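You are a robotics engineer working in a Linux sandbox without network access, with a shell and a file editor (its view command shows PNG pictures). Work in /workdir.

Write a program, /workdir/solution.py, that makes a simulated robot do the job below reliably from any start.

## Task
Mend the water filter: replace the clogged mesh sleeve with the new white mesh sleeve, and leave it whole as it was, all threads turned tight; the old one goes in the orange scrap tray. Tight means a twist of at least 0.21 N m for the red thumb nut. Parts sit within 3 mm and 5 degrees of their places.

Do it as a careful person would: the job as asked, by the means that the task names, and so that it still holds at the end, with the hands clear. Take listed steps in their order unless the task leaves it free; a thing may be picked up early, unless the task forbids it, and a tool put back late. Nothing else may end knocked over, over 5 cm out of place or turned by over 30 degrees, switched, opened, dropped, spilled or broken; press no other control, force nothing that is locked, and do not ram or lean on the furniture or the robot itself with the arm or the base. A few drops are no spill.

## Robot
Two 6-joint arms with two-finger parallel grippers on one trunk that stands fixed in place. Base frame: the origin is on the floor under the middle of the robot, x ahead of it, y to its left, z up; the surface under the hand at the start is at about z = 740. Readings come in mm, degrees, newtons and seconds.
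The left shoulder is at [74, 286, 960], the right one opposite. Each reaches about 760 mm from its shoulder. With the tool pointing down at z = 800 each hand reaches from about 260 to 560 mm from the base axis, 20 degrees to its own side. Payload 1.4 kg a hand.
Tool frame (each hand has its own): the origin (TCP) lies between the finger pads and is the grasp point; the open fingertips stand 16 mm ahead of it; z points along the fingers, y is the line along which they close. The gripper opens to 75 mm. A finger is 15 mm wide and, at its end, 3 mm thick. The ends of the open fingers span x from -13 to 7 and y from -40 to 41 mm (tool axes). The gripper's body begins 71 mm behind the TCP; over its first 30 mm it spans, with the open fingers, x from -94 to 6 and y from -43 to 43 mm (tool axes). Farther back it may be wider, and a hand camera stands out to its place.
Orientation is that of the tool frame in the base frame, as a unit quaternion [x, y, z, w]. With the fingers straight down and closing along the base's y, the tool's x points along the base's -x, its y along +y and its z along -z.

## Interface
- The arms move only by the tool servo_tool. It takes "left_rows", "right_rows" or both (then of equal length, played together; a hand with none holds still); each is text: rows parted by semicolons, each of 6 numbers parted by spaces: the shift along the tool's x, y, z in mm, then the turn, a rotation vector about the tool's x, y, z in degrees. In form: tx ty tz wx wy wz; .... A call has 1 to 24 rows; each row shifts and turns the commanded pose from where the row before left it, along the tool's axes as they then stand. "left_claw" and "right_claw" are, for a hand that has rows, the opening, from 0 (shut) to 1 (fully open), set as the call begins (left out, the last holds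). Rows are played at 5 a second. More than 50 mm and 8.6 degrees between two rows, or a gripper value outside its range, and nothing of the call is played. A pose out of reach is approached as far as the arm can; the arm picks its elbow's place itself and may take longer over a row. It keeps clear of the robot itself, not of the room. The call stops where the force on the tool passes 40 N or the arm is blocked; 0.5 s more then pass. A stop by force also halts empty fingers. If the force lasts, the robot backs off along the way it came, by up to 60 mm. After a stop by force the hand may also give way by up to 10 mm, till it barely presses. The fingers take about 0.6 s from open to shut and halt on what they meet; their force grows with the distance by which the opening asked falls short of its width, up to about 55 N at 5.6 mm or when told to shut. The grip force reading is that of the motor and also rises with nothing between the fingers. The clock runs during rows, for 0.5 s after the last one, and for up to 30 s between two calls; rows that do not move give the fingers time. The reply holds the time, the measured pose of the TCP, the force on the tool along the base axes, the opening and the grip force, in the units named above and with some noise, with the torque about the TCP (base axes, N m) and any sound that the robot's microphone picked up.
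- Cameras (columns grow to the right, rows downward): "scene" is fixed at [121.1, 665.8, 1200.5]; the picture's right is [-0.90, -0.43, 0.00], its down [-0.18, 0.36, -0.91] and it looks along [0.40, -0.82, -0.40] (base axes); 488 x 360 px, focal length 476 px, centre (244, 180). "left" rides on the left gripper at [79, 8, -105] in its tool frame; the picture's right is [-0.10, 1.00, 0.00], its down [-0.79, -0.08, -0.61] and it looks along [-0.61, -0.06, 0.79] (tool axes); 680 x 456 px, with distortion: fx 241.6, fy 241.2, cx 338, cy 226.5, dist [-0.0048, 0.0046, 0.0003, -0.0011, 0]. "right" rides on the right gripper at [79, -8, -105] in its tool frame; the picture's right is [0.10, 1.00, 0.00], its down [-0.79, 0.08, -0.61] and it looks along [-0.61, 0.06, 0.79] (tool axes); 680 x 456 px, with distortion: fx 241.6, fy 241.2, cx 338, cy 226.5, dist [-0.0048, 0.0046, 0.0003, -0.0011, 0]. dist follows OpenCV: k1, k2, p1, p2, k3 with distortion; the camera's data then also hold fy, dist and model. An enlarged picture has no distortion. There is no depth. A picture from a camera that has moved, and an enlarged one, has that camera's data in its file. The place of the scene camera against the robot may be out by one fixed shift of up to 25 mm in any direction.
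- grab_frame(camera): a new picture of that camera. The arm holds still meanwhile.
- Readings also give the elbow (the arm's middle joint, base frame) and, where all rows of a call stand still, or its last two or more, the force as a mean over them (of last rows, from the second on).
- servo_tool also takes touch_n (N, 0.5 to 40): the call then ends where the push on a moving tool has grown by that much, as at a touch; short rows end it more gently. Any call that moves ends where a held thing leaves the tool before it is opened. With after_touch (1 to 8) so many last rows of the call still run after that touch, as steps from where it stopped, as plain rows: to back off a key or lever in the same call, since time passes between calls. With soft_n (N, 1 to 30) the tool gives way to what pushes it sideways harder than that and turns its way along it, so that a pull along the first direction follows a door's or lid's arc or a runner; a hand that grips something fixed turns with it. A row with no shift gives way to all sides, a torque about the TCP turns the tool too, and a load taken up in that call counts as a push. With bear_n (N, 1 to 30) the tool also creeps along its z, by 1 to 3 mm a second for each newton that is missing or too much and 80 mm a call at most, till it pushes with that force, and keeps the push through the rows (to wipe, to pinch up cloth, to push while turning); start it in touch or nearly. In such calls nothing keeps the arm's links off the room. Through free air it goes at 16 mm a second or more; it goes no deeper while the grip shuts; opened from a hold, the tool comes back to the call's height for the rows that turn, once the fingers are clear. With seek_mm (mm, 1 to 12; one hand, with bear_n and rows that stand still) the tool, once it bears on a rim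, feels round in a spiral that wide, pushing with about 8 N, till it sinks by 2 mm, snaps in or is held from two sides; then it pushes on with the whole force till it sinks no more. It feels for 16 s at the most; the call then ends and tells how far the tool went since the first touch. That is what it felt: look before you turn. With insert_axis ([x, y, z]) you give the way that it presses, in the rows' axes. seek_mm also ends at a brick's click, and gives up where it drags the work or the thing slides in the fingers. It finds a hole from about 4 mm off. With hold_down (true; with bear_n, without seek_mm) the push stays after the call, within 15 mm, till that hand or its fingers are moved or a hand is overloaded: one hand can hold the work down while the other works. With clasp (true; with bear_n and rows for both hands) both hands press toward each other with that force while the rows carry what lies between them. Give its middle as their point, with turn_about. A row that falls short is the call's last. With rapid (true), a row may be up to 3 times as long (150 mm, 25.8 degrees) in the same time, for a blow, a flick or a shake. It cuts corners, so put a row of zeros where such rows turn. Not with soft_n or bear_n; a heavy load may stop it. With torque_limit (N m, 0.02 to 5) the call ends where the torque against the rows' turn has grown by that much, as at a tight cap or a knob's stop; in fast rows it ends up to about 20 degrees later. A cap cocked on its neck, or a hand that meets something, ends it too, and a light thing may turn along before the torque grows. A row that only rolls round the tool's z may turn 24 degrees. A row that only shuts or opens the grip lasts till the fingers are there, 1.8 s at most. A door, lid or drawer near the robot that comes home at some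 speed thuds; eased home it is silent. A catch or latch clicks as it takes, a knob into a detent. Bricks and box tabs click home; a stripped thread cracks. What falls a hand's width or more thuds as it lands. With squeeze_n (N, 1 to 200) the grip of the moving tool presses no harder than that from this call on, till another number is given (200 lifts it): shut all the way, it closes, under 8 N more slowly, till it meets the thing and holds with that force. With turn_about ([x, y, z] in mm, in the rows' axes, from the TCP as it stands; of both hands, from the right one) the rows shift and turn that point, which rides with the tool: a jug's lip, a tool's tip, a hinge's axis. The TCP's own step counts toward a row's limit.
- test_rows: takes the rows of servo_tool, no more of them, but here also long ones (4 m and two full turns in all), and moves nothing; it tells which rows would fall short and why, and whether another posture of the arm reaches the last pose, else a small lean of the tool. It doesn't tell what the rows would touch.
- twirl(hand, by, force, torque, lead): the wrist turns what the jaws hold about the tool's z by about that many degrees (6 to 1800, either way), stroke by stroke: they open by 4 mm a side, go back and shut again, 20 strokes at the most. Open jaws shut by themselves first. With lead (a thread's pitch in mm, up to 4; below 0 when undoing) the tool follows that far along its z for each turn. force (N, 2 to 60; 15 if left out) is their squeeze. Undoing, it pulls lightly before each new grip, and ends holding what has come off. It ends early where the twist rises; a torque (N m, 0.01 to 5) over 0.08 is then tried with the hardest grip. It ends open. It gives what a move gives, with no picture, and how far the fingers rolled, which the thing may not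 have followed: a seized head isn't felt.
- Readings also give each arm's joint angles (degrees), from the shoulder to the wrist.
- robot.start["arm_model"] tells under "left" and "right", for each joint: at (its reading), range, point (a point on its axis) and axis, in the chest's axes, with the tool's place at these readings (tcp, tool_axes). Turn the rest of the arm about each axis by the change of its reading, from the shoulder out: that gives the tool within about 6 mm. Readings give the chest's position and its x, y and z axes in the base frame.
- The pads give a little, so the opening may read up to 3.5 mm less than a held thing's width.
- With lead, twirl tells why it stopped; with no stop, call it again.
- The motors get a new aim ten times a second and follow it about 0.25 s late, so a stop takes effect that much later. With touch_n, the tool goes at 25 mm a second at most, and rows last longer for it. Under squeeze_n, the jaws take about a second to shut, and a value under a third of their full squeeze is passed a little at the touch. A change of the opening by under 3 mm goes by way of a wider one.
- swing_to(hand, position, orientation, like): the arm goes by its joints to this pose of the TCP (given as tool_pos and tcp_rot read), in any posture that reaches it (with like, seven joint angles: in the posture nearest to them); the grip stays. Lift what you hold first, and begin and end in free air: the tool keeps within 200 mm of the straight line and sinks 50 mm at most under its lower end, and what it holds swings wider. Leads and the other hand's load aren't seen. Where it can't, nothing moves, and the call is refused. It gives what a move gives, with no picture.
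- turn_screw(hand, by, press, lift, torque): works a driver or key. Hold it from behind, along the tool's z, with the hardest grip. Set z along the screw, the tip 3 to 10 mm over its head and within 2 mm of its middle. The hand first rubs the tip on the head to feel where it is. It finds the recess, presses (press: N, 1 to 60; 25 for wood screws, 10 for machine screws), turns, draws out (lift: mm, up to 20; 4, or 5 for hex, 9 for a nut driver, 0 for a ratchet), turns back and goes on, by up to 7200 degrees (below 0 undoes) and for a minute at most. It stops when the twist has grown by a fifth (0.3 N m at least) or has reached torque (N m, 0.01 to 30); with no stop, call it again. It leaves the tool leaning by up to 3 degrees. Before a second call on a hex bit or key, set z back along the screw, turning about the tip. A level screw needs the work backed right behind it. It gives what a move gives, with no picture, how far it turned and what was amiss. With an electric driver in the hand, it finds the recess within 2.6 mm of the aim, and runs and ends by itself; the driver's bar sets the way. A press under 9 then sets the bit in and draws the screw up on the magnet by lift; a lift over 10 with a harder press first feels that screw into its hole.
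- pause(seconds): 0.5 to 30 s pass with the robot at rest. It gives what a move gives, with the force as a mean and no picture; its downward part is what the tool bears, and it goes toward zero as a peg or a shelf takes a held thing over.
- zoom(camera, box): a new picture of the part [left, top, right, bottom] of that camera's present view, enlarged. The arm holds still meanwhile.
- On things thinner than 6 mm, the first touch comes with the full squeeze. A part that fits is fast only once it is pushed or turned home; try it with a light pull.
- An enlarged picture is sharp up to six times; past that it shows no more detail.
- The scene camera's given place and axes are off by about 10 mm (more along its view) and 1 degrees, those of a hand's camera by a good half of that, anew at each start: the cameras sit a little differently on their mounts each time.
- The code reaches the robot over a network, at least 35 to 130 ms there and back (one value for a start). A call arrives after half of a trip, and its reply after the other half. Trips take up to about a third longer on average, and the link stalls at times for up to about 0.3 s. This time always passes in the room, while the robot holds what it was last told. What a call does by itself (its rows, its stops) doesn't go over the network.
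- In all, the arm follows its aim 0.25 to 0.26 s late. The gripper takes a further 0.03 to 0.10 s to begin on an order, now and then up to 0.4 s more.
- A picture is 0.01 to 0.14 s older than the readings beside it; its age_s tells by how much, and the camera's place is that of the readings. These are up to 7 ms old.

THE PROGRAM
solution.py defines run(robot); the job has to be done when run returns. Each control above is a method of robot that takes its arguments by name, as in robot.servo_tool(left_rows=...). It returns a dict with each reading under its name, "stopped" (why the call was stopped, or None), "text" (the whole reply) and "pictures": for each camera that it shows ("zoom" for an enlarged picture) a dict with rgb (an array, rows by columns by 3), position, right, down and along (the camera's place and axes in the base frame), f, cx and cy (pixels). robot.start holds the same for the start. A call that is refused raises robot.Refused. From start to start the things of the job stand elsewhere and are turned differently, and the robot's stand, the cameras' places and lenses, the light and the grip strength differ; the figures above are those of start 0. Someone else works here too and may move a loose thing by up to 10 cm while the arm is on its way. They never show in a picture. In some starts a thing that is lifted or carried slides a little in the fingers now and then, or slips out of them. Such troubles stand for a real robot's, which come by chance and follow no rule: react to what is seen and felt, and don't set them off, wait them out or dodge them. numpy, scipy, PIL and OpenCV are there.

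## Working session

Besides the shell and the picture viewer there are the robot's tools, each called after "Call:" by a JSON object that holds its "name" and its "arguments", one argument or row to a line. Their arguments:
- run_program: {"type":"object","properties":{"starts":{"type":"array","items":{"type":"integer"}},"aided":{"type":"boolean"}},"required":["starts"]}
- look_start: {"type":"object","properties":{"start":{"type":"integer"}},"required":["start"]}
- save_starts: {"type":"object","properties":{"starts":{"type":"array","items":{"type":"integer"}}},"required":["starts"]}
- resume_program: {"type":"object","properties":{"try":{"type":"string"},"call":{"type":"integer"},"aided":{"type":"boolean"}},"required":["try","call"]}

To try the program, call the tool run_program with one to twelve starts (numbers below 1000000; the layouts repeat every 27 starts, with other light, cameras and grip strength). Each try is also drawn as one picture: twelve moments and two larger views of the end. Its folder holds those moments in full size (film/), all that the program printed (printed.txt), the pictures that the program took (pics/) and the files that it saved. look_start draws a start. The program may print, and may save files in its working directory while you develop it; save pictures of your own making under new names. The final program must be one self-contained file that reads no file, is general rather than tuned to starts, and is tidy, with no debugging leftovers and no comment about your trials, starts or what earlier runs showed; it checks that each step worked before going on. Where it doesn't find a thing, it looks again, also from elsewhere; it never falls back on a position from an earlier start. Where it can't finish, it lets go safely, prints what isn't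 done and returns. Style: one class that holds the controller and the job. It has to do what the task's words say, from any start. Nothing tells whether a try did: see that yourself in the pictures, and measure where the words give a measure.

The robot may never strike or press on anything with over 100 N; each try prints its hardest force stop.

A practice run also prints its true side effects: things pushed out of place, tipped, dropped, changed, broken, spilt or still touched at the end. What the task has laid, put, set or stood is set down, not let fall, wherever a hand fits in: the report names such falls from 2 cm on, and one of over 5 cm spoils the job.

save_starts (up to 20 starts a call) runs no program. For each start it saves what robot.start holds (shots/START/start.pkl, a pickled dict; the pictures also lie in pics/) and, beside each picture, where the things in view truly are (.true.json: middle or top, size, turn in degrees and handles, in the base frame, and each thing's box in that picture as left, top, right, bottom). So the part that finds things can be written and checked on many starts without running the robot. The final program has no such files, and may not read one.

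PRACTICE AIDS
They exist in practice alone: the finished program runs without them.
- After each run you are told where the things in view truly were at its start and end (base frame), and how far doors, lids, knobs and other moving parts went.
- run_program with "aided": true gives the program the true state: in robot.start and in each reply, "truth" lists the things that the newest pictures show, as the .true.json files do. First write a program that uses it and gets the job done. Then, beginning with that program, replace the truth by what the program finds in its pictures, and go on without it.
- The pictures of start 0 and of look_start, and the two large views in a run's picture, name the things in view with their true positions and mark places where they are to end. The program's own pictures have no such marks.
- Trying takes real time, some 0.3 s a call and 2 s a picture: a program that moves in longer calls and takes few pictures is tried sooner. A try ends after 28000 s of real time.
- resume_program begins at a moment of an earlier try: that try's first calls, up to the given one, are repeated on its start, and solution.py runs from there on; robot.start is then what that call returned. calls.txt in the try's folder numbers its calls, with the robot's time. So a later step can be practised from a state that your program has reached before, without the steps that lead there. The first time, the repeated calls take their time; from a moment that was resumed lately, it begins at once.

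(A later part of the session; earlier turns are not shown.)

View /workdir/dev/m.png

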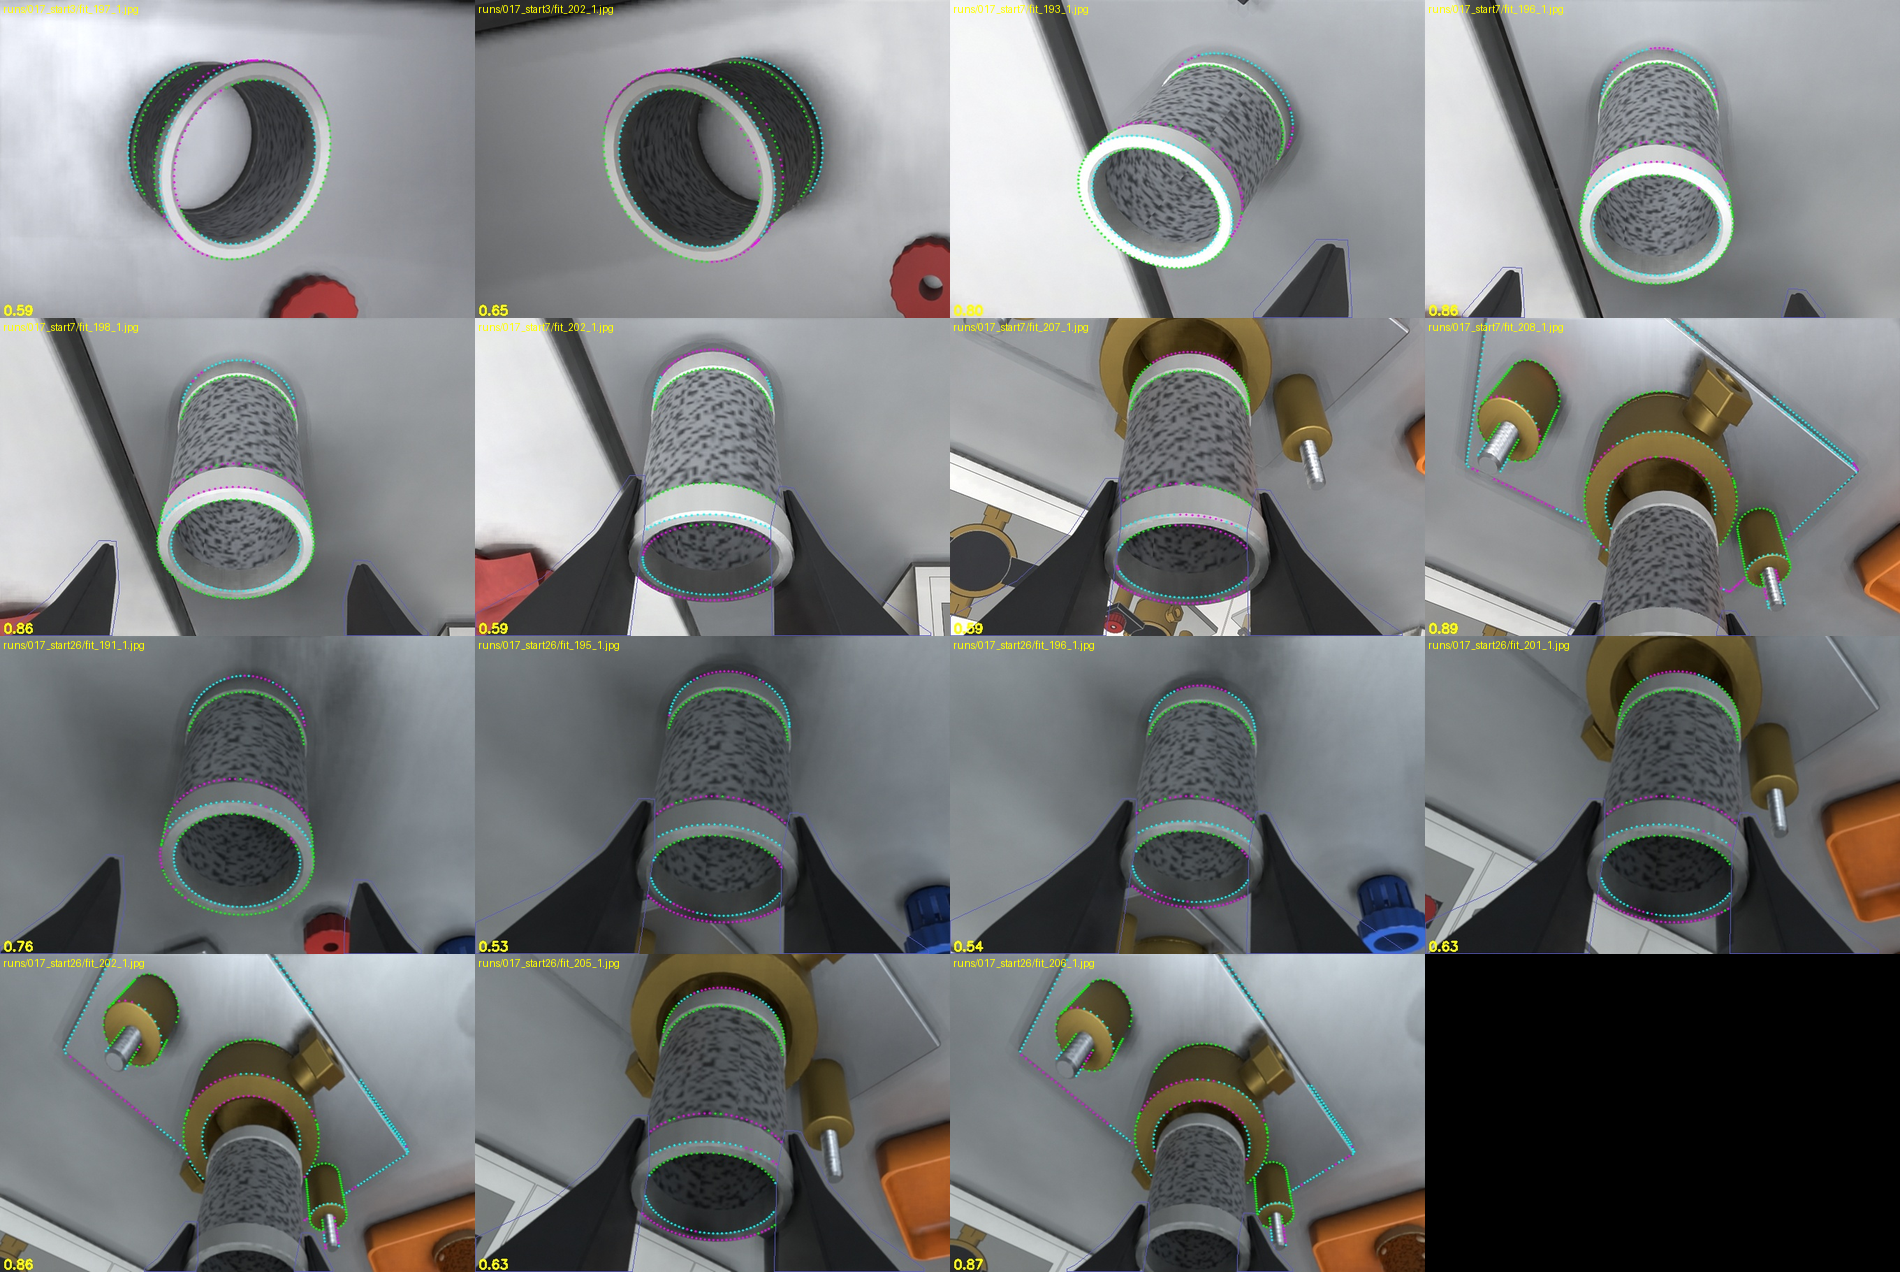

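```bash
cd /workdir; wc -l src/*.py dev/*.py solution.py; cat solution.py; cat src/a_geom.py
```

```text
   115 src/a_geom.py
   270 src/b_vision.py
    62 src/c_model.py
   291 src/d_ctrl.py
   617 src/e_job.py
    17 dev/ana.py
    31 dev/ba.py
    19 dev/cal1.py
    27 dev/cal2.py
    30 dev/cal3.py
    17 dev/d1.py
    30 dev/d2.py
    21 dev/d3.py
    35 dev/dims.py
   150 dev/eng.py
    51 dev/fing.py
    23 dev/fit1.py
    10 dev/fric.py
    76 dev/harness.py
  1355 dev/job.py
    26 dev/kin.py
    21 dev/lay.py
    10 dev/lg.py
    36 dev/lib0.py
    14 dev/mont.py
    29 dev/sur.py
    15 dev/t1.py
    21 dev/t2.py
    17 dev/t3.py
    13 dev/t4.py
    16 dev/t5.py
    10 dev/t6.py
    10 dev/t7.py
     7 solution.py
  3492 total
import sys,traceback; sys.path.insert(0,'/workdir/dev')
from harness import *
def run(robot):
    j=begin(robot)
    try: j.mend();print('DONE')
    except Exception: traceback.print_exc(file=sys.stdout)
    finally: finish(j)
from types import SimpleNamespace as Bag

import cv2
import numpy as np
from scipy.spatial.transform import Rotation

HANDS = {"left": 1, "right": -1}
TABLE = 740.0
DEG = np.pi / 180


# ---------------------------------------------------------------- poses (mm, degrees)

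def pose(shift=(0, 0, 0), turn=(0, 0, 0)):
    """The 4 x 4 pose of a shift and a rotation vector."""
    T = np.eye(4)
    T[:3, :3] = cv2.Rodrigues(np.asarray(turn, float) * DEG)[0]
    T[:3, 3] = shift
    return T


def step(x):
    return pose(x[:3], x[3:])


def unstep(T):
    """Shift and rotation vector of a pose that turns by less than half a turn."""
    axis = np.array([T[2, 1] - T[1, 2], T[0, 2] - T[2, 0], T[1, 0] - T[0, 1]])
    size = np.linalg.norm(axis)
    angle = np.arctan2(size, T[0, 0] + T[1, 1] + T[2, 2] - 1)
    return np.concatenate([T[:3, 3], axis * angle / (DEG * max(size, 1e-12))])


def inv(T):
    out = np.eye(4)
    out[:3, :3] = T[:3, :3].T
    out[:3, 3] = -T[:3, :3].T @ T[:3, 3]
    return out


def apply(T, points):
    return np.asarray(points, float) @ T[:3, :3].T + T[:3, 3]


def frame(axes, origin):
    """The pose with these (nearly orthogonal) axes."""
    u, _, vt = np.linalg.svd(np.transpose(axes))
    T = pose(origin)
    T[:3, :3] = u @ vt
    return T


def from_quaternion(position, quaternion):
    return pose(position, Rotation.from_quat(quaternion).as_rotvec() / DEG)


def quaternion_of(T):
    return [float(value) for value in Rotation.from_matrix(T[:3, :3]).as_quat()]


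def upright(position, yaw=0.0):
    return pose(position, (0, 0, yaw))


def yaw_of(T):
    return np.arctan2(T[1, 0], T[0, 0]) / DEG


def lean_of(T):
    return np.arccos(np.clip(T[2, 2], -1, 1)) / DEG


def wrap(angle, period=360):
    return (angle + period / 2) % period - period / 2


def hand_pose(position, yaw, tilt=0.0):
    """The tool from above, its camera facing along yaw, the fingers leaning that way by tilt."""
    return upright(position, yaw) @ pose(turn=(0, 180 - tilt, 0))


def raised(T, height):
    return pose((0, 0, height)) @ T


# ---------------------------------------------------------------- kinematics

def forward(arm, q, jacobian=False):
    """The tool's pose at these joint angles, by the robot's own model."""
    T, axes, points = np.eye(4), [], []
    for point, axis, angle in zip(arm.points, arm.axes, q - arm.home):
        if jacobian:
            axes.append(T[:3, :3] @ axis)
            points.append(apply(T, point))
        joint = pose(point, axis * angle)
        joint[:3, 3] -= joint[:3, :3] @ point
        T = T @ joint
    T = T @ arm.tool
    if not jacobian:
        return T
    return T, np.vstack([np.cross(axes, T[:3, 3] - points).T * DEG, np.transpose(axes)])


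def inverse(arm, goal, q):
    """The joint angles near q that give this pose, or None."""
    q = np.array(q, float)
    for _ in range(25):
        T, J = forward(arm, q, True)
        miss = np.concatenate([goal[:3, 3] - T[:3, 3], unstep(goal @ inv(T))[3:]])
        if np.abs(miss).max() < 1e-3:
            return q
        change = np.linalg.solve(J, miss)
        q += change / max(1, np.abs(change).max() / 25)
        q[2] = max(q[2], 18)
    return None
```

```bash
cd /workdir; cat src/b_vision.py src/c_model.py
```

```text
# ---------------------------------------------------------------- solids and their edges

def tube(colour, radius, low, high, bore=0.0, at=(0, 0), edges="tbs"):
    """An upright cylinder. Edges: top, bottom, sides, and the bore's inner rim."""
    return Bag(round=True, colour=colour, radius=radius, low=low, high=high, bore=bore,
               at=np.array(at, float), edges=edges)


def block(colour, low, high, edges=True):
    return Bag(round=False, colour=colour, low=np.array(low, float), high=np.array(high, float),
               edges=edges)


def ray_hits(solid, eye, rays):
    """How far along each ray from the eye the solid begins."""
    with np.errstate(all="ignore"):
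        if solid.round:
            a, b = (solid.low - eye[2]) / rays[:, 2], (solid.high - eye[2]) / rays[:, 2]
            off = eye[:2] - solid.at
            square, along = (rays[:, :2] ** 2).sum(1), rays[:, :2] @ off

            def crossings(radius):
                root = np.sqrt(along ** 2 - square * (off @ off - radius ** 2))
                return (-along - root) / square, (-along + root) / square

            near, far = crossings(solid.radius)
            near, far = np.maximum(np.minimum(a, b), near), np.minimum(np.maximum(a, b), far)
            if solid.bore:
                a, b = crossings(solid.bore)
                near = np.where((near > a) & (near < b), b, near)
        else:
            a, b = (solid.low - eye) / rays, (solid.high - eye) / rays
            near, far = np.minimum(a, b).max(1), np.maximum(a, b).min(1)
        return np.where((near < far) & (near > 0), near, np.inf)


def line_points(a, b, spacing):
    length = np.linalg.norm(b - a)
    count = max(2, int(length / spacing))
    share = (np.arange(count)[:, None] + 0.5) / count
    return np.hstack([a + (b - a) * share, np.tile((b - a) / length, (count, 1))])


def ring_points(centre, radius, height, spacing):
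    count = max(16, int(2 * np.pi * radius / spacing))
    angle = np.arange(count) * 2 * np.pi / count
    x, y, zero = np.cos(angle), np.sin(angle), np.zeros(count)
    return np.column_stack([centre[0] + radius * x, centre[1] + radius * y, zero + height, -y, x, zero])


def outline(solid, eye, spacing):
    """Points on the solid's edges as seen from the eye, each with its tangent."""
    found = [np.zeros((0, 6))]
    if solid.round:
        for edge, radius, height in (("t", solid.radius, solid.high), ("b", solid.radius, solid.low),
                                     ("i", solid.bore, solid.high)):
            if edge in solid.edges:
                found.append(ring_points(solid.at, radius, height, spacing))
        off = eye[:2] - solid.at
        if "s" in solid.edges and np.linalg.norm(off) > solid.radius:
            spread = np.arccos(solid.radius / np.linalg.norm(off))
            for angle in np.arctan2(off[1], off[0]) + np.array([-spread, spread]):
                xy = solid.at + solid.radius * np.array([np.cos(angle), np.sin(angle)])
                found.append(line_points(np.append(xy, solid.low), np.append(xy, solid.high), spacing))
    elif solid.edges:
        for corner in np.ndindex(2, 2, 2):
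            start = np.where(corner, solid.high, solid.low)
            for axis in np.flatnonzero(np.array(corner) == 0):
                found.append(line_points(start, np.where(np.arange(3) == axis, solid.high, start), spacing))
    return np.vstack(found)


def project(view, points):
    """Pixels of points in the camera's frame."""
    return points[..., :2] / np.maximum(points[..., 2:], 1e-6) * view.f + view.centre


def cast(view, bodies, pixels):
    """Depth and number (-1 for none) of the first solid at each pixel; bodies are (solids, pose)."""
    rays = np.column_stack([(pixels - view.centre) / view.f, np.ones(len(pixels))])
    hits = np.array([ray_hits(solid, inv(T)[:3, 3], rays @ T[:3, :3]) for solids, T in bodies for solid in solids])
    depth = hits.min(0)
    return depth, np.where(np.isfinite(depth), hits.argmin(0), -1)


def edge_pixels(view, T, edges):
    """Pixels and picture normals of edge points, and which of them lie in the picture."""
    points = apply(T, edges[:, :3])
    pixels = project(view, points)
    along = project(view, apply(T, edges[:, :3] + 0.1 * edges[:, 3:])) - pixels
    normals = along[:, ::-1] * [-1, 1] / np.maximum(np.linalg.norm(along, axis=1), 1e-9)[:, None]
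    inside = (points[:, 2] > 20) & (pixels > 4).all(1) & (pixels < view.size - 5).all(1)
    return pixels, normals, inside


def sample(image, pixels):
    maps = np.asarray(pixels, np.float32)
    return cv2.remap(image, maps, None, cv2.INTER_LINEAR, borderMode=cv2.BORDER_REPLICATE)


def solid_edges(view, solids, T, others=()):
    """The visible edges of a body at pose T in the camera, with the change of colour across each."""
    eye = inv(T)[:3, 3]
    spacing = np.clip(5 * np.linalg.norm(eye) / view.f, 0.8, 2.5)
    outlines = [outline(solid, eye, spacing) for solid in solids]
    edges = np.vstack(outlines)
    owner = np.repeat(np.arange(len(solids)), [len(o) for o in outlines])
    pixels, normals, keep = edge_pixels(view, T, edges)
    bodies = [(solids, T), *others]
    depth = apply(T, edges[:, :3])[:, 2]
    before_depth, before = cast(view, bodies, pixels - 2 * normals)
    after_depth, after = cast(view, bodies, pixels + 2 * normals)
    keep &= cast(view, bodies, pixels)[0] > depth - 0.3
    keep &= ((before == owner) | (after == owner)) & (np.minimum(before_depth, after_depth) > depth - 8)
    keep &= sample(view.hidden, pixels[None])[0] == 0
    colours = np.array([COLOURS[s.colour] for body, _ in bodies for s in body] + [COLOURS["steel"]])
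    change = colours[after] - colours[before]
    size = np.linalg.norm(change, axis=1)
    return Bag(points=edges[keep, :3], pixels=pixels[keep], normals=normals[keep], owner=owner[keep],
               change=(change / np.maximum(size, 1e-6)[:, None])[keep], signed=size[keep] > 0.1)


def finger_edges(view, T):
    """The outline of both black fingers, for the tool at pose T in the camera."""
    edges = []
    for side in (1, -1):
        corners = (FINGER + [0, view.opening / 2, 0]) * [1, side, 1]
        edges += [line_points(a, b, 0.8)[1:-1] * [1, 1, 1, side, side, side] for a, b in zip(corners, corners[1:])]
    edges = np.vstack(edges)
    pixels, normals, keep = edge_pixels(view, T, edges)
    return Bag(points=edges[keep, :3], pixels=pixels[keep], normals=normals[keep], owner=np.zeros(keep.sum(), int),
               change=np.tile([1.0, 0, 0], (keep.sum(), 1)), signed=np.ones(keep.sum(), bool))


def finger_mask(view, T):
    """Where the fingers and the gripper hide the picture."""
    mask = np.zeros(view.rgb.shape[:2], np.uint8)
    shapes = [GRIPPER] + [(np.vstack([FINGER, FINGER_ROOT]) + [0, view.opening / 2, 0]) * [1, side, 1]
                          for side in (1, -1)]
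    for corners in shapes:
        cv2.fillPoly(mask, [np.round(project(view, apply(T, corners))).astype(np.int32)], 255)
    return cv2.dilate(mask, np.ones((3, 3), np.uint8), iterations=2 + int(view.f / 200))


# ---------------------------------------------------------------- fitting edges to a picture

def tints(rgb):
    """Brightness, redness and yellowness, on a scale that doesn't depend on the light."""
    return np.log(rgb + 25) @ np.array([[1 / 3, 1, 0.5], [1 / 3, -1, 0.5], [1 / 3, 0, -1]], np.float32)


def edge_response(view, edges, reach):
    """The picture across each edge, up to reach pixels either way, and how edge-like each place is."""
    across = edges.pixels[:, None] + edges.normals[:, None] * np.arange(-reach - 1, reach + 2)[None, :, None]
    along = edges.normals[:, None, ::-1] * [1.5, -1.5]
    profile = sum(sample(view.smooth, across + k * along) for k in (-1, 0, 1)) / 3
    tint = tints(profile)
    rise = tint[:, 2:] - tint[:, :-2]
    response = np.where(edges.signed[:, None], (rise * edges.change[:, None]).sum(2), np.abs(rise[..., 0]))
    return profile[:, 2:] - profile[:, :-2], response


def match_edges(view, edges, reach):
    """For each edge point, the distance along its normal to the picture's edge, and that edge's strength."""
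    slope, response = edge_response(view, edges, reach + 3)
    middle, offsets = response[:, 3:-3], np.arange(-reach, reach + 1)
    peak = (middle >= response[:, 2:-4]) & (middle >= response[:, 4:-2])
    score = peak * np.sqrt(np.maximum(middle, 0)) * np.exp(-0.5 * (offsets / (0.8 * reach)) ** 2)
    row, best = np.arange(len(score)), score.argmax(1) + 3
    strength = np.where(score.max(1) > 0, response[row, best], 0)
    steep = (slope * slope[row, best][:, None]).sum(2)
    best = best + np.argmax([steep[row, best + k] for k in range(-2, 3)], 0) - 2
    a, b, c = (steep[row, best + k] for k in (-1, 0, 1))
    return best - reach - 3 + np.clip(0.5 * (a - c) / np.minimum(a - 2 * b + c, -1e-9), -0.5, 0.5), strength


def best_shift(view, edges, reach):
    """The shift of all edges in the picture, up to reach pixels, at which they match best."""
    span = int(1.5 * reach) + 3
    response = np.clip(edge_response(view, edges, span)[1], 0, 0.15) * np.where(edges.signed, 1, 0.4)[:, None]
    response = cv2.GaussianBlur(response.astype(np.float32), (9, 1), 2)
    grid = np.arange(-reach, reach + 1, 2.0)
    shifts = np.stack(np.meshgrid(grid, grid), -1).reshape(-1, 2)
    columns = np.round(shifts @ edges.normals.T + span).astype(int)
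    return shifts[response[np.arange(len(response)), columns].sum(1).argmax()]


def fit_edges(view, edges_at, T, sigma, slack, noise=2.0):
    """Refines the pose T of a body in the camera until its edges lie on the picture's.

    sigma is the doubt about T along and about the body's axes, slack how far off (mm) it may be in the picture.
    """
    prior, stiffness, failed = T, np.diag(1 / np.square(sigma)), Bag(T=T, share=0.0)
    edges = edges_at(T)
    if len(edges.points) < 12:
        return failed
    scale = view.f / apply(T, edges.points)[:, 2].mean()
    if slack * scale > 8:
        T = pose(np.append(best_shift(view, edges, int(min(slack * scale, 110))) / scale, 0)) @ T
    for reach in (20, 14, 10, 7, 5, 3, 3)[0 if slack > 12 else 2:]:
        edges = edges_at(T)
        if len(edges.points) < 12:
            return failed
        distance, strength = match_edges(view, edges, reach)
        found = edges.pixels + edges.normals * distance[:, None]
        trust = np.clip(strength / 0.15, 0, 1) * (strength > 0.03) * np.where(edges.signed, 1, 0.4) / noise ** 2
        for turn in range(4):
            points = apply(T, edges.points)
            miss = ((found - project(view, points)) * edges.normals).sum(1)
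            pull = np.column_stack([edges.normals, -(edges.normals * points[:, :2]).sum(1) / points[:, 2]])
            pull = (pull * view.f / points[:, 2:]) @ T[:3, :3]
            J = np.hstack([pull, np.cross(edges.points, pull) * DEG])
            weight = trust / (1 + (miss / max(reach / (2 + turn), 0.8)) ** 2) ** 2
            info, force = J.T @ (J * weight[:, None]), J.T @ (weight * miss)
            change = np.linalg.solve(info + stiffness, force - stiffness @ unstep(inv(prior) @ T))
            T = T @ step(change)
    good = (np.abs(miss) < max(1.5, 0.35 * scale)) & (strength > 0.04)
    share = good[edges.signed].mean() if edges.signed.sum() >= 12 else 0.0
    return Bag(T=T, share=share, info=info, force=force - info @ change, edges=edges, good=good, found=found)


def top_view(view, height, low, high):
    """The picture laid on the plane at this height, one pixel a mm from low to high (x, y), and what of it was seen."""
    x, y = np.meshgrid(np.arange(low[0], high[0]), np.arange(low[1], high[1]), indexing="ij")
    points = apply(inv(view.camera), np.stack([x, y, np.full(x.shape, height)], -1))
    pixels = project(view, points)
    seen = (points[..., 2] > 30) & (pixels > 0).all(2) & (pixels < view.size - 1).all(2)
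    return tints(sample(view.smooth, pixels)), seen & (sample(view.hidden, pixels) == 0)


def disc_score(tint, seen, colour, inner, outer):
    """At each place of a top view, how well the circle of radius inner has this colour against that of radius outer."""
    level = np.where(seen, tint @ (np.array(COLOURS[colour]) / np.linalg.norm(COLOURS[colour])), np.nan)
    pad = int(max(inner, outer)) + 1
    level = np.pad(level.astype(np.float32), pad, constant_values=np.nan)
    total = 0
    for angle in np.arange(24) * np.pi / 12:
        a, b = (pad + np.round(r * np.array([np.cos(angle), np.sin(angle)])).astype(int) for r in (inner, outer))
        rise = level[a[0]:, a[1]:][:seen.shape[0], :seen.shape[1]] - level[b[0]:, b[1]:][:seen.shape[0], :seen.shape[1]]
        total = total + np.clip(np.nan_to_num(rise) / (0.4 * np.linalg.norm(COLOURS[colour])), -1, 1)
    return total / 24


def peaks(score, least, count):
    """The best places of a score map, at least 15 pixels apart."""
    score = cv2.GaussianBlur(score.astype(np.float32), (0, 0), 1.0)
    places = np.argwhere((score >= cv2.dilate(score, np.ones((31, 31), np.uint8))) & (score > least))
    return places[np.argsort(-score[tuple(places.T)])][:count]


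def mark(colour, height, on, offs, y=0.0):
    """A level disc or ring on a part: its colour and place, a radius on it and radii off it."""
    return Bag(colour=colour, height=height, on=on, offs=offs, y=y)


def likely_places(view, marks, slack=1, floor=TABLE, count=4):
    """The upright poses on this floor at which a picture best shows these marks."""
    maps = []
    for m in marks:
        tint, seen = top_view(view, floor + m.height, *AREA)
        score = np.mean([disc_score(tint, seen, m.colour, m.on, off) for off in m.offs], 0).astype(np.float32)
        score = cv2.GaussianBlur(np.maximum(score, 0) ** 2, (0, 0), 1.0)
        maps.append(0.2 * score + 0.8 * cv2.GaussianBlur(cv2.dilate(score, np.ones((slack, slack), np.uint8)), (0, 0), 2))
    yaws = np.arange(-90, 90, 4) if any(m.y for m in marks) else np.zeros(1)
    scores = np.array([np.mean([np.roll(score, np.round(m.y * np.array([np.sin(a), -np.cos(a)])).astype(int), (0, 1))
                                for m, score in zip(marks, maps)], 0) for a in yaws * DEG])
    return [upright((*(cell + AREA[0]), floor), yaws[scores[:, cell[0], cell[1]].argmax()])
            for cell in peaks(scores.max(0), 0.09, count)]


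# ---------------------------------------------------------------- the robot and the parts

JOINTS = [0, 1, 3, 4, 5, 6]
CHEST = np.array([0.0, 0.0, 960.0])
PIVOT = pose((400, 0, TABLE))
LAG = np.array([0.2, 0.95, 0.65, 0.7, 0.45, 0.35])
SAG = np.array([0.0, 0.0, -0.28, 0.25, 0.0, 0.0])
BACKLASH = np.array([-0.13, 0.0, 0.0, 0.0, 0.0, -0.07])
DOUBT = np.array([15, 15, 3, 0.3, 0.3, 3] + [1.5, 1.5, 1.5, 4, 4, 4] + [6, 6, 6, 0.7, 0.7, 0.7])
STRAY = np.diag(np.square([0.3, 0.3, 0.3, 0.1, 0.1, 0.1]))
FULL_OPENING = 75.0

FINGER = np.array([[6.57, 14.74, -30], [6.45, 7.55, -12.69], [5.6, 3.01, 15.5], [5.6, 0.16, 15.7],
                   [-7.7, -0.33, 12.23], [-39.85, 1.37, -25]])
FINGER_ROOT = np.array([[-90, 0, -70], [7, 0, -70], [7, 36, -70], [7, 30, -48]])
GRIPPER = np.array([[7, -60, -62], [7, 60, -62], [-94, 60, -62], [-94, -60, -62]])
FINGER_SLICES = [(15, -8, 3), (0, -18, 6), (-13, -30, 8), (-30, -45, 14), (-48, -68, 28)]
SLAB = [block("black", (-110, -430, 810), (168, 430, 895))]
AREA = np.array([[150, -420], [660, 420]])

COLOURS = {"steel": (0, 0, 0), "black": (-1, 0, 0), "red": (-0.3, 1.4, 0.7), "brass": (-0.3, 0.25, 1),
           "blue": (-0.5, -0.6, -1.2), "white": (0.6, 0, 0), "mesh": (-0.3, 0, 0), "grime": (-0.7, 0.2, 0.4),
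           "tan": (-0.2, 0.25, 0.6), "orange": (0, 0.55, 0.85)}

STUDS = (-70.0, 70.0)
BODY = [block("steel", (-54.3, -93.4, 0), (54.3, 93.4, 12)), tube("brass", 35.9, 12, 54.7, bore=26.1, edges="tbsi")]
BODY += [block("brass", (x, -14, 18), (x + 36, 14, 46), edges=False) for x in (-62, 26)]
BODY += [tube("brass", 11.85, 12, 54.6, at=(0, y)) for y in STUDS]
BODY += [tube("steel", 4, 54.6, 82, at=(0, y), edges="s") for y in STUDS]


def sleeve(rim, mesh, foot, edges):
    solids = [tube(rim, 22.9, 62, 72, bore=18.9, edges="tbsi"), tube(mesh, 22, 10, 62, bore=19.5, edges=edges),
              tube(rim, 22.9, 9.5, 10, bore=18.9, edges=""), tube(foot, 22.9, 0, 9.5, bore=18.9, edges="bs")]
    return dict(solids=solids, marks=[mark(rim, 72, 21, [15, 26])], width=45.8, top=72, grip=62, depth=2, gates=[39])


# A part is held at the height grip, that far (depth) ahead of the TCP. On its way down to its seat
# it has to pass something narrow at each of the heights in gates.
COVER = dict(solids=[tube("black", 29.3, 0.7, 53.2), block("black", (-13.85, -84.8, 0.7), (13.85, 84.8, 9))],
             marks=[mark("black", 53, 22, [36])] + [mark("black", 9, 9, [19], y) for y in STUDS],
             width=58.8, top=53, grip=38, depth=2, gates=[47, 27])
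NUT = dict(solids=[tube("red", 14.65, 6.7, 17.6, bore=3.9, edges="tbsi"), tube("red", 7, 0, 6.7, edges=""),
                   tube("black", 3.9, 0, 17, edges="")],
           marks=[mark("red", 18, 8, [21])], width=29.3, top=18, grip=13, depth=9, gates=[18])
STRAINER = dict(solids=[tube("blue", 22.05, 30.2, 43.6, bore=13.9, edges="tbsi"), tube("blue", 17, 0, 30.2, bore=14, edges="")],
                marks=[mark("blue", 43.6, 18, [28])], width=44.5, top=44, grip=39, depth=11, gates=[30])
TRAY = dict(solids=[block("orange", (-60, -75, 0), (60, 75, 4))]
            + [block("orange", (x, -75, 0), (x + 4, 75, 30)) for x in (-60, 56)]
            + [block("orange", (-60, y, 0), (60, y + 4, 30)) for y in (-75, 71)])
PARTS = {"right nut": (NUT, (0, STUDS[0], 64)), "left nut": (NUT, (0, STUDS[1], 64)), "cover": (COVER, (0, 0, 55)),
         "strainer": (STRAINER, (0, 0, 58)), "old sleeve": (sleeve("tan", "grime", "tan", "bs"), (0, 0, 16)),
         "new sleeve": (sleeve("white", "mesh", "steel", "b"), (0, 0, 16)), "tray": (TRAY, (0, 0, 0))}
WHOLE_MARKS = [mark("black", 109, 22, [36])] + [mark("red", 82, 8, [21], y) for y in STUDS]
PITCH = 1.25
NUT_TILT = 15.0
FEELERS = [(0, 0), (0, 0), (1.5, 0), (-1.5, 0), (0, 1.5), (0, -1.5)]
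OUTLOOKS = [(x, y) for x in (250, 350, 450) for y in (-230, -70, 70, 230)]
THREAD = 7.6
TIGHT = 0.45
```

```bash
cd /workdir; cat src/d_ctrl.py
```

```text
def eased(rows):
    """Shares of a way, for about so many rows at full pace, with a gentle end."""
    count = int(1.5 * rows) + 1
    return np.sin(np.arange(1, count + 1) / count * np.pi / 2)


def moved(solids, shift):
    """The same solids, shifted."""
    out = [Bag(**vars(solid)) for solid in solids]
    for solid in out:
        if solid.round:
            solid.at, solid.low, solid.high = solid.at + shift[:2], solid.low + shift[2], solid.high + shift[2]
        else:
            solid.low, solid.high = solid.low + shift, solid.high + shift
    return out


def corners_of(solids):
    return np.vstack([ring_points(s.at, s.radius, z, 1e3)[:, :3] for s in solids if s.round for z in (s.low, s.high)]
                     + [np.where(list(np.ndindex(2, 2, 2)), s.high, s.low) for s in solids if not s.round])


def distance_to(bodies, points):
    """How near any of the points comes to any of the bodies (solids, pose); below 0 if inside."""
    nearest = np.inf
    for solids, T in bodies:
        local = apply(inv(T), points)
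        for s in solids:
            if s.round:
                gaps = np.column_stack([np.linalg.norm(local[:, :2] - s.at, axis=1) - s.radius,
                                        np.maximum(s.low - local[:, 2], local[:, 2] - s.high)])
            else:
                gaps = np.maximum(s.low - local, local - s.high)
            nearest = min(nearest, (np.linalg.norm(np.maximum(gaps, 0), axis=1) + np.minimum(gaps.max(1), 0)).min())
    return nearest


def hand_points(opening):
    """Points on the outside of the fingers, the gripper and its camera, in the tool's frame."""
    points = [[x, side * (opening / 2 + y), z] for z, back, thick in FINGER_SLICES for side in (1, -1)
              for x in np.linspace(back, 7, 4) for y in (0, thick)]
    points += [[x, y, z] for x in (-94, -60, -25, 8) for y in (-50, -17, 17, 50) for z in (-66, -105)]
    points += [[x, y, z] for x in (35, 66, 110) for y in (-24, 0, 24) for z in (-95, -140)]
    return np.array(points, float)


def bare_table(view):
    """Which cells of the work area show smooth, bare steel."""
    tint, seen = top_view(view, TABLE, *AREA)
    tint = cv2.GaussianBlur(tint, (0, 0), 1.5)
    rough = np.linalg.norm(np.dstack([cv2.Sobel(tint, -1, 1, 0), cv2.Sobel(tint, -1, 0, 1)]), axis=2) / 8
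    smooth = seen & (rough < 0.02)
    middle = np.s_[60:380, 170:-170]
    if smooth[middle].sum() < 2000:
        return np.zeros_like(smooth)
    off = tint - np.median(tint[middle][smooth[middle]], 0)
    return smooth & (off[..., 0] > -0.6) & (np.abs(off[..., 1:]).max(2) < 0.14)


def tray_place(view):
    """Where a picture shows the orange tray, or None."""
    levels = []
    for height in (4, 30):
        tint, seen = top_view(view, TABLE + height, *AREA)
        red, yellow = tint[..., 1], tint[..., 2]
        levels.append(np.where((red > 0.33) & (yellow > 0.45) & (red < 0.95 * yellow), 1.0, -1.0) * seen)
    level = cv2.resize(np.min(levels, 0), None, fx=0.5, fy=0.5, interpolation=cv2.INTER_AREA).astype(np.float32)
    cells = np.dstack([*np.mgrid[-100:101:2, -100:101:2], np.zeros((101, 101))])
    best = (0.3, None)
    for yaw in range(-90, 90, 6):
        inside = (np.abs(apply(upright((0, 0, 0), -yaw), cells)[..., :2]) < TRAY["solids"][0].high[:2]).all(2)
        score = cv2.filter2D(level, -1, (inside / inside.sum()).astype(np.float32), borderType=cv2.BORDER_CONSTANT)
        if score.max() > best[0]:
            middle = np.argwhere(score > score.max() - 0.01).mean(0)
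            best = (score.max(), upright((*(2 * middle + AREA[0]), TABLE), yaw))
    return best[1]


def make_thing(name, kind, seat):
    """A part is in the hand of arm (at grasp), on the filter (at rest) or on the table (at T)."""
    fitted = name not in ("new sleeve", "tray")
    return Bag(name=name, **kind, round=all(s.round for s in kind["solids"]), seat=pose(seat), untouched=fitted,
               rest=pose(seat) if fitted else None, T=None, arm=None, grasp=None)


def true_tool(arm, q, sense, errors):
    """Where the tool really is at these joint readings, given the arm's errors (stand, joints, camera)."""
    return PIVOT @ step(errors[:6]) @ inv(PIVOT) @ forward(arm, q + errors[6:12] + BACKLASH * sense)


def true_mount(arm, errors):
    return step(errors[12:]) @ arm.mount


def calibrate(arm):
    """Fits the arm's errors to all that its camera has seen of its own fingers and of the filter."""
    def misses(errors):
        back = inv(true_mount(arm, errors))
        return np.array([unstep(s.back @ back @ (np.eye(4) if s.target is None else
                                                 inv(true_tool(arm, s.q, s.sense, errors)) @ s.target))
                         for s in arm.sightings])

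    for turn in range(4):
        miss = misses(arm.errors)
        slopes = np.stack([(misses(arm.errors + 0.01 * e) - miss) / 0.01 for e in np.eye(18)], -1)
        info, force = np.diag(DOUBT ** -2.0), -arm.errors / DOUBT ** 2
        for s, m, J in zip(arm.sightings, miss, slopes):
            weight = 1 / (1 + m @ s.info @ m / 60) if turn > 1 else 1
            info, force = info + weight * J.T @ s.info @ J, force + weight * J.T @ (s.force - s.info @ m)
        arm.errors = arm.errors + np.linalg.solve(info, force)


class Job:
    def __init__(self, robot):
        self.robot = robot
        self.arms = {hand: self.make_arm(hand) for hand in HANDS}
        self.filter = None
        self.bare = np.zeros(AREA[1] - AREA[0], bool)
        self.things = {name: make_thing(name, *part) for name, part in PARTS.items()}

    def make_arm(self, hand):
        start = self.robot.start
        model, picture = start["arm_model"][hand], start["pictures"][hand]
        home, limits, points, axes = (np.array(model[key], float)[JOINTS] for key in ("at", "range", "point", "axis"))
        reading = from_quaternion(start[hand + "_tool_pos"], start[hand + "_tcp_rot"])
        camera = frame([picture["right"], picture["down"], picture["along"]], picture["position"])
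        arm = Bag(hand=hand, home=home, limits=limits, points=points + CHEST,
                  axes=axes / np.linalg.norm(axes, axis=1)[:, None],
                  tool=frame(model["tool_axes"], model["tcp"] + CHEST), mount=inv(reading) @ camera,
                  lens=Bag(f=picture["f"], centre=np.array([picture["cx"], picture["cy"]])),
                  frame_size=np.array(picture["rgb"].shape[1::-1]), errors=np.zeros(18), sightings=[],
                  sense=np.zeros(6), parked=False, adrift=False, opening=start[hand + "_opening"], aim=reading)
        arm.q = inverse(arm, reading, home)
        arm.want, arm.order = arm.q.copy(), arm.q.copy()
        return arm

    # ------------------------------------------------------------ moving

    def note(self, reply):
        """Takes in the readings of a reply."""
        for hand, arm in self.arms.items():
            rough = np.array(reply[hand + "_joint angles"])[JOINTS]
            q = inverse(arm, from_quaternion(reply[hand + "_tool_pos"], reply[hand + "_tcp_rot"]), rough)
            q = rough if q is None else q
            travel = q - arm.q
            arm.sense = np.clip(arm.sense + np.sign(travel) * np.maximum(np.abs(travel) - 0.04, 0) / 0.13, -1, 1)
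            arm.q, arm.opening = q, reply[hand + "_opening"]
            arm.force, arm.moment = np.array(reply[hand + "_force"]), np.array(reply[hand + "_moment"])
        return reply

    def tool(self, arm, q=None):
        return true_tool(arm, arm.q if q is None else q, arm.sense, arm.errors)

    def solve(self, arm, goal, near=None):
        """The joint readings at which the tool really is at the goal, or None if that is out of reach."""
        goal = PIVOT @ inv(step(arm.errors[:6])) @ inv(PIVOT) @ goal
        if near is None:
            towards = goal[:2, 3] - arm.points[0, :2]
            heading = np.arctan2(towards[1], towards[0]) / DEG
            turn = wrap(heading - yaw_of(goal) + 180)
            near = np.array([heading, 30, 70, 80, 90, turn]) * [arm.axes[0, 2], 1, 1, 1, 1, arm.axes[0, 2]]
        offset = arm.errors[6:12] + BACKLASH * arm.sense
        q = inverse(arm, goal, near + offset)
        return None if q is None else q - offset

    def room(self, arm, q):
        """By how many degrees the joints stay clear of their limits and of a stretched elbow."""
        if q is None:
            return -90.0
        return min((q - arm.limits[:, 0]).min(), (arm.limits[:, 1] - q).min(), q[2] - 28)

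    def send(self, arm, orders, opening=None, **options):
        """Plays a list of joint orders as rows."""
        rows, longest = [], 3 if options.get("rapid") else 1
        for order in np.clip(orders, arm.limits[:, 0] + 0.4, arm.limits[:, 1] - 0.4):
            whole = unstep(inv(arm.aim) @ forward(arm, order))
            count = int(max(np.linalg.norm(whole[:3]) / 46, np.linalg.norm(whole[3:]) / 8.2) / longest) + 1
            for share in np.arange(1, count + 1) / count:
                row = np.round(unstep(inv(arm.aim) @ forward(arm, arm.order + share * (order - arm.order))), 3)
                rows.append(" ".join("%.3f" % value for value in row))
                arm.aim = arm.aim @ step(row)
            arm.order = order
        if opening is not None:
            options[arm.hand + "_claw"] = float(np.clip(opening / FULL_OPENING, 0, 1))
        for first in range(0, len(rows), 24):
            reply = self.note(self.robot.servo_tool(**{arm.hand + "_rows": ";".join(rows[first:first + 24])}, **options))
            if reply["stopped"] or "out of reach" in reply["text"]:
                arm.want, arm.order, arm.aim, arm.adrift = arm.q, arm.q, forward(arm, arm.q), True
                return False
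        return True

    def anchor(self, arm):
        """Gives the robot the commanded pose anew; rows only add up, so it drifts, and a stop leaves it uncertain."""
        self.note(self.robot.swing_to(hand=arm.hand, position=list(arm.aim[:3, 3]), orientation=quaternion_of(arm.aim),
                                      like=list(np.insert(arm.order, 2, 0))))
        arm.adrift = False

    def follow(self, arm, path, rest=1, **options):
        """Moves through a list of joint angles, each joint's order leading by what its friction holds back."""
        orders, lead = [], arm.order - arm.want
        for q in path:
            lead = np.clip(lead + 2.5 * (q - arm.want), SAG - LAG, SAG + LAG)
            arm.want = q
            orders.append(q + lead)
        return self.send(arm, orders + orders[-1:] * rest, **options)

    def line(self, arm, q, goal, pace):
        """Joint angles from q straight to the goal, about pace mm apart and closer at the end."""
        start, path = self.tool(arm, q), []
        whole = unstep(inv(start) @ goal)
        for share in eased(max(np.linalg.norm(whole[:3]), 4 * np.linalg.norm(whole[3:])) / pace):
            q = self.solve(arm, start @ step(share * whole), q)
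            if q is None:
                raise RuntimeError("a pose is out of the %s arm's reach" % arm.hand)
            path.append(q)
        return path

    def glide(self, arm, goal, pace=15.0, **options):
        return self.follow(arm, self.line(arm, arm.want, goal, pace), **options)

    def lift(self, arm, height, pace=15.0, **options):
        return self.glide(arm, raised(self.tool(arm, arm.want), height), pace, **options)

    def swing(self, arm, q, **options):
        """Moves joint by joint to these angles; for ways through free air."""
        start = arm.want
        way = np.linalg.norm(forward(arm, q)[:3, 3] - forward(arm, start)[:3, 3])
        shares = eased(max(way / 40, np.abs(q - start).max() / 8))
        return self.follow(arm, [start + share * (q - start) for share in shares], **options)

    def vantage(self, arm, position, yaw, least_tilt=0):
        """Joint angles for a look from this place, the hand leaning as far as its reach calls for; or None."""
        for tilt in range(least_tilt, 36, 7):
            q = self.solve(arm, hand_pose(position, yaw, tilt))
            if self.room(arm, q) > 2:
                return q
        return None

    def aim(self, arm, goal, points=((0, 0, 0),), tolerance=1.0, rise=10.0):
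        """Comes down onto the goal, and again with a corrected aim until these points of the tool are on it.

        The joints stick and jump in small moves, but a longer move repeats well.
        """
        shift = np.zeros(6)
        for _ in range(4):
            target = pose(goal[:3, 3]) @ step(shift) @ pose(-goal[:3, 3]) @ goal
            path = self.line(arm, arm.want, raised(target, rise), 15)
            self.follow(arm, path + self.line(arm, path[-1], target, 4))
            miss = apply(goal, points) - apply(self.tool(arm), points)
            if np.linalg.norm(miss[:, :2], axis=1).max() < tolerance and abs(miss[:, 2].mean()) < 2.5:
                return
            shift[:3] += 0.6 * miss.mean(0)
            shift[5] += 0.6 * wrap(yaw_of(goal) - yaw_of(self.tool(arm))) * (len(points) > 1)

    def grip(self, arm, opening, **options):
        rows = 2 + int(abs(opening - arm.opening) / 25)
        return self.send(arm, [arm.order] * rows, opening, **options)

    # ------------------------------------------------------------ looking

    def camera(self, arm):
        return self.tool(arm) @ true_mount(arm, arm.errors)

    def look(self, arm, points=None, margin=12):
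        """A picture by this hand's camera, enlarged to these points with a margin in mm."""
        low, high = np.zeros(2), arm.frame_size
        if points is not None:
            local = apply(inv(self.camera(arm)), points)
            pixels = np.clip(project(arm.lens, local), 0, arm.frame_size)
            pad = margin * arm.lens.f / max(local[:, 2].mean(), 50)
            middle = (pixels.min(0) + pixels.max(0)) / 2
            half = np.maximum(np.ptp(pixels, axis=0) / 2 + pad, arm.frame_size / 11)
            half = np.minimum((half / arm.frame_size).max(), 0.5) * arm.frame_size
            middle = np.clip(middle, half, arm.frame_size - half)
            low, high = middle - half, middle + half
        picture = self.robot.zoom(camera=arm.hand, box=[int(round(v)) for v in (*low, *high)])["pictures"]["zoom"]
        view = Bag(rgb=picture["rgb"], smooth=cv2.GaussianBlur(picture["rgb"].astype(np.float32), (0, 0), 0.7),
                   f=picture["f"], centre=np.array([picture["cx"], picture["cy"]]) - 0.5,
                   size=np.array(picture["rgb"].shape[1::-1]), opening=arm.opening, camera=self.camera(arm))
        view.hidden = finger_mask(view, inv(true_mount(arm, arm.errors)))
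        return view

    def learn(self, arm, fit, target):
        """Adds a fitted pose, of the filter or (without a target) of the fingers, to the arm's calibration."""
        soften = np.linalg.inv(np.eye(6) + fit.info @ STRAY * (0.05 if target is None else 1))
        arm.sightings.append(Bag(back=inv(fit.T), info=soften @ fit.info, force=soften @ fit.force,
                                 target=target, q=arm.q, sense=arm.sense))
        calibrate(arm)
```

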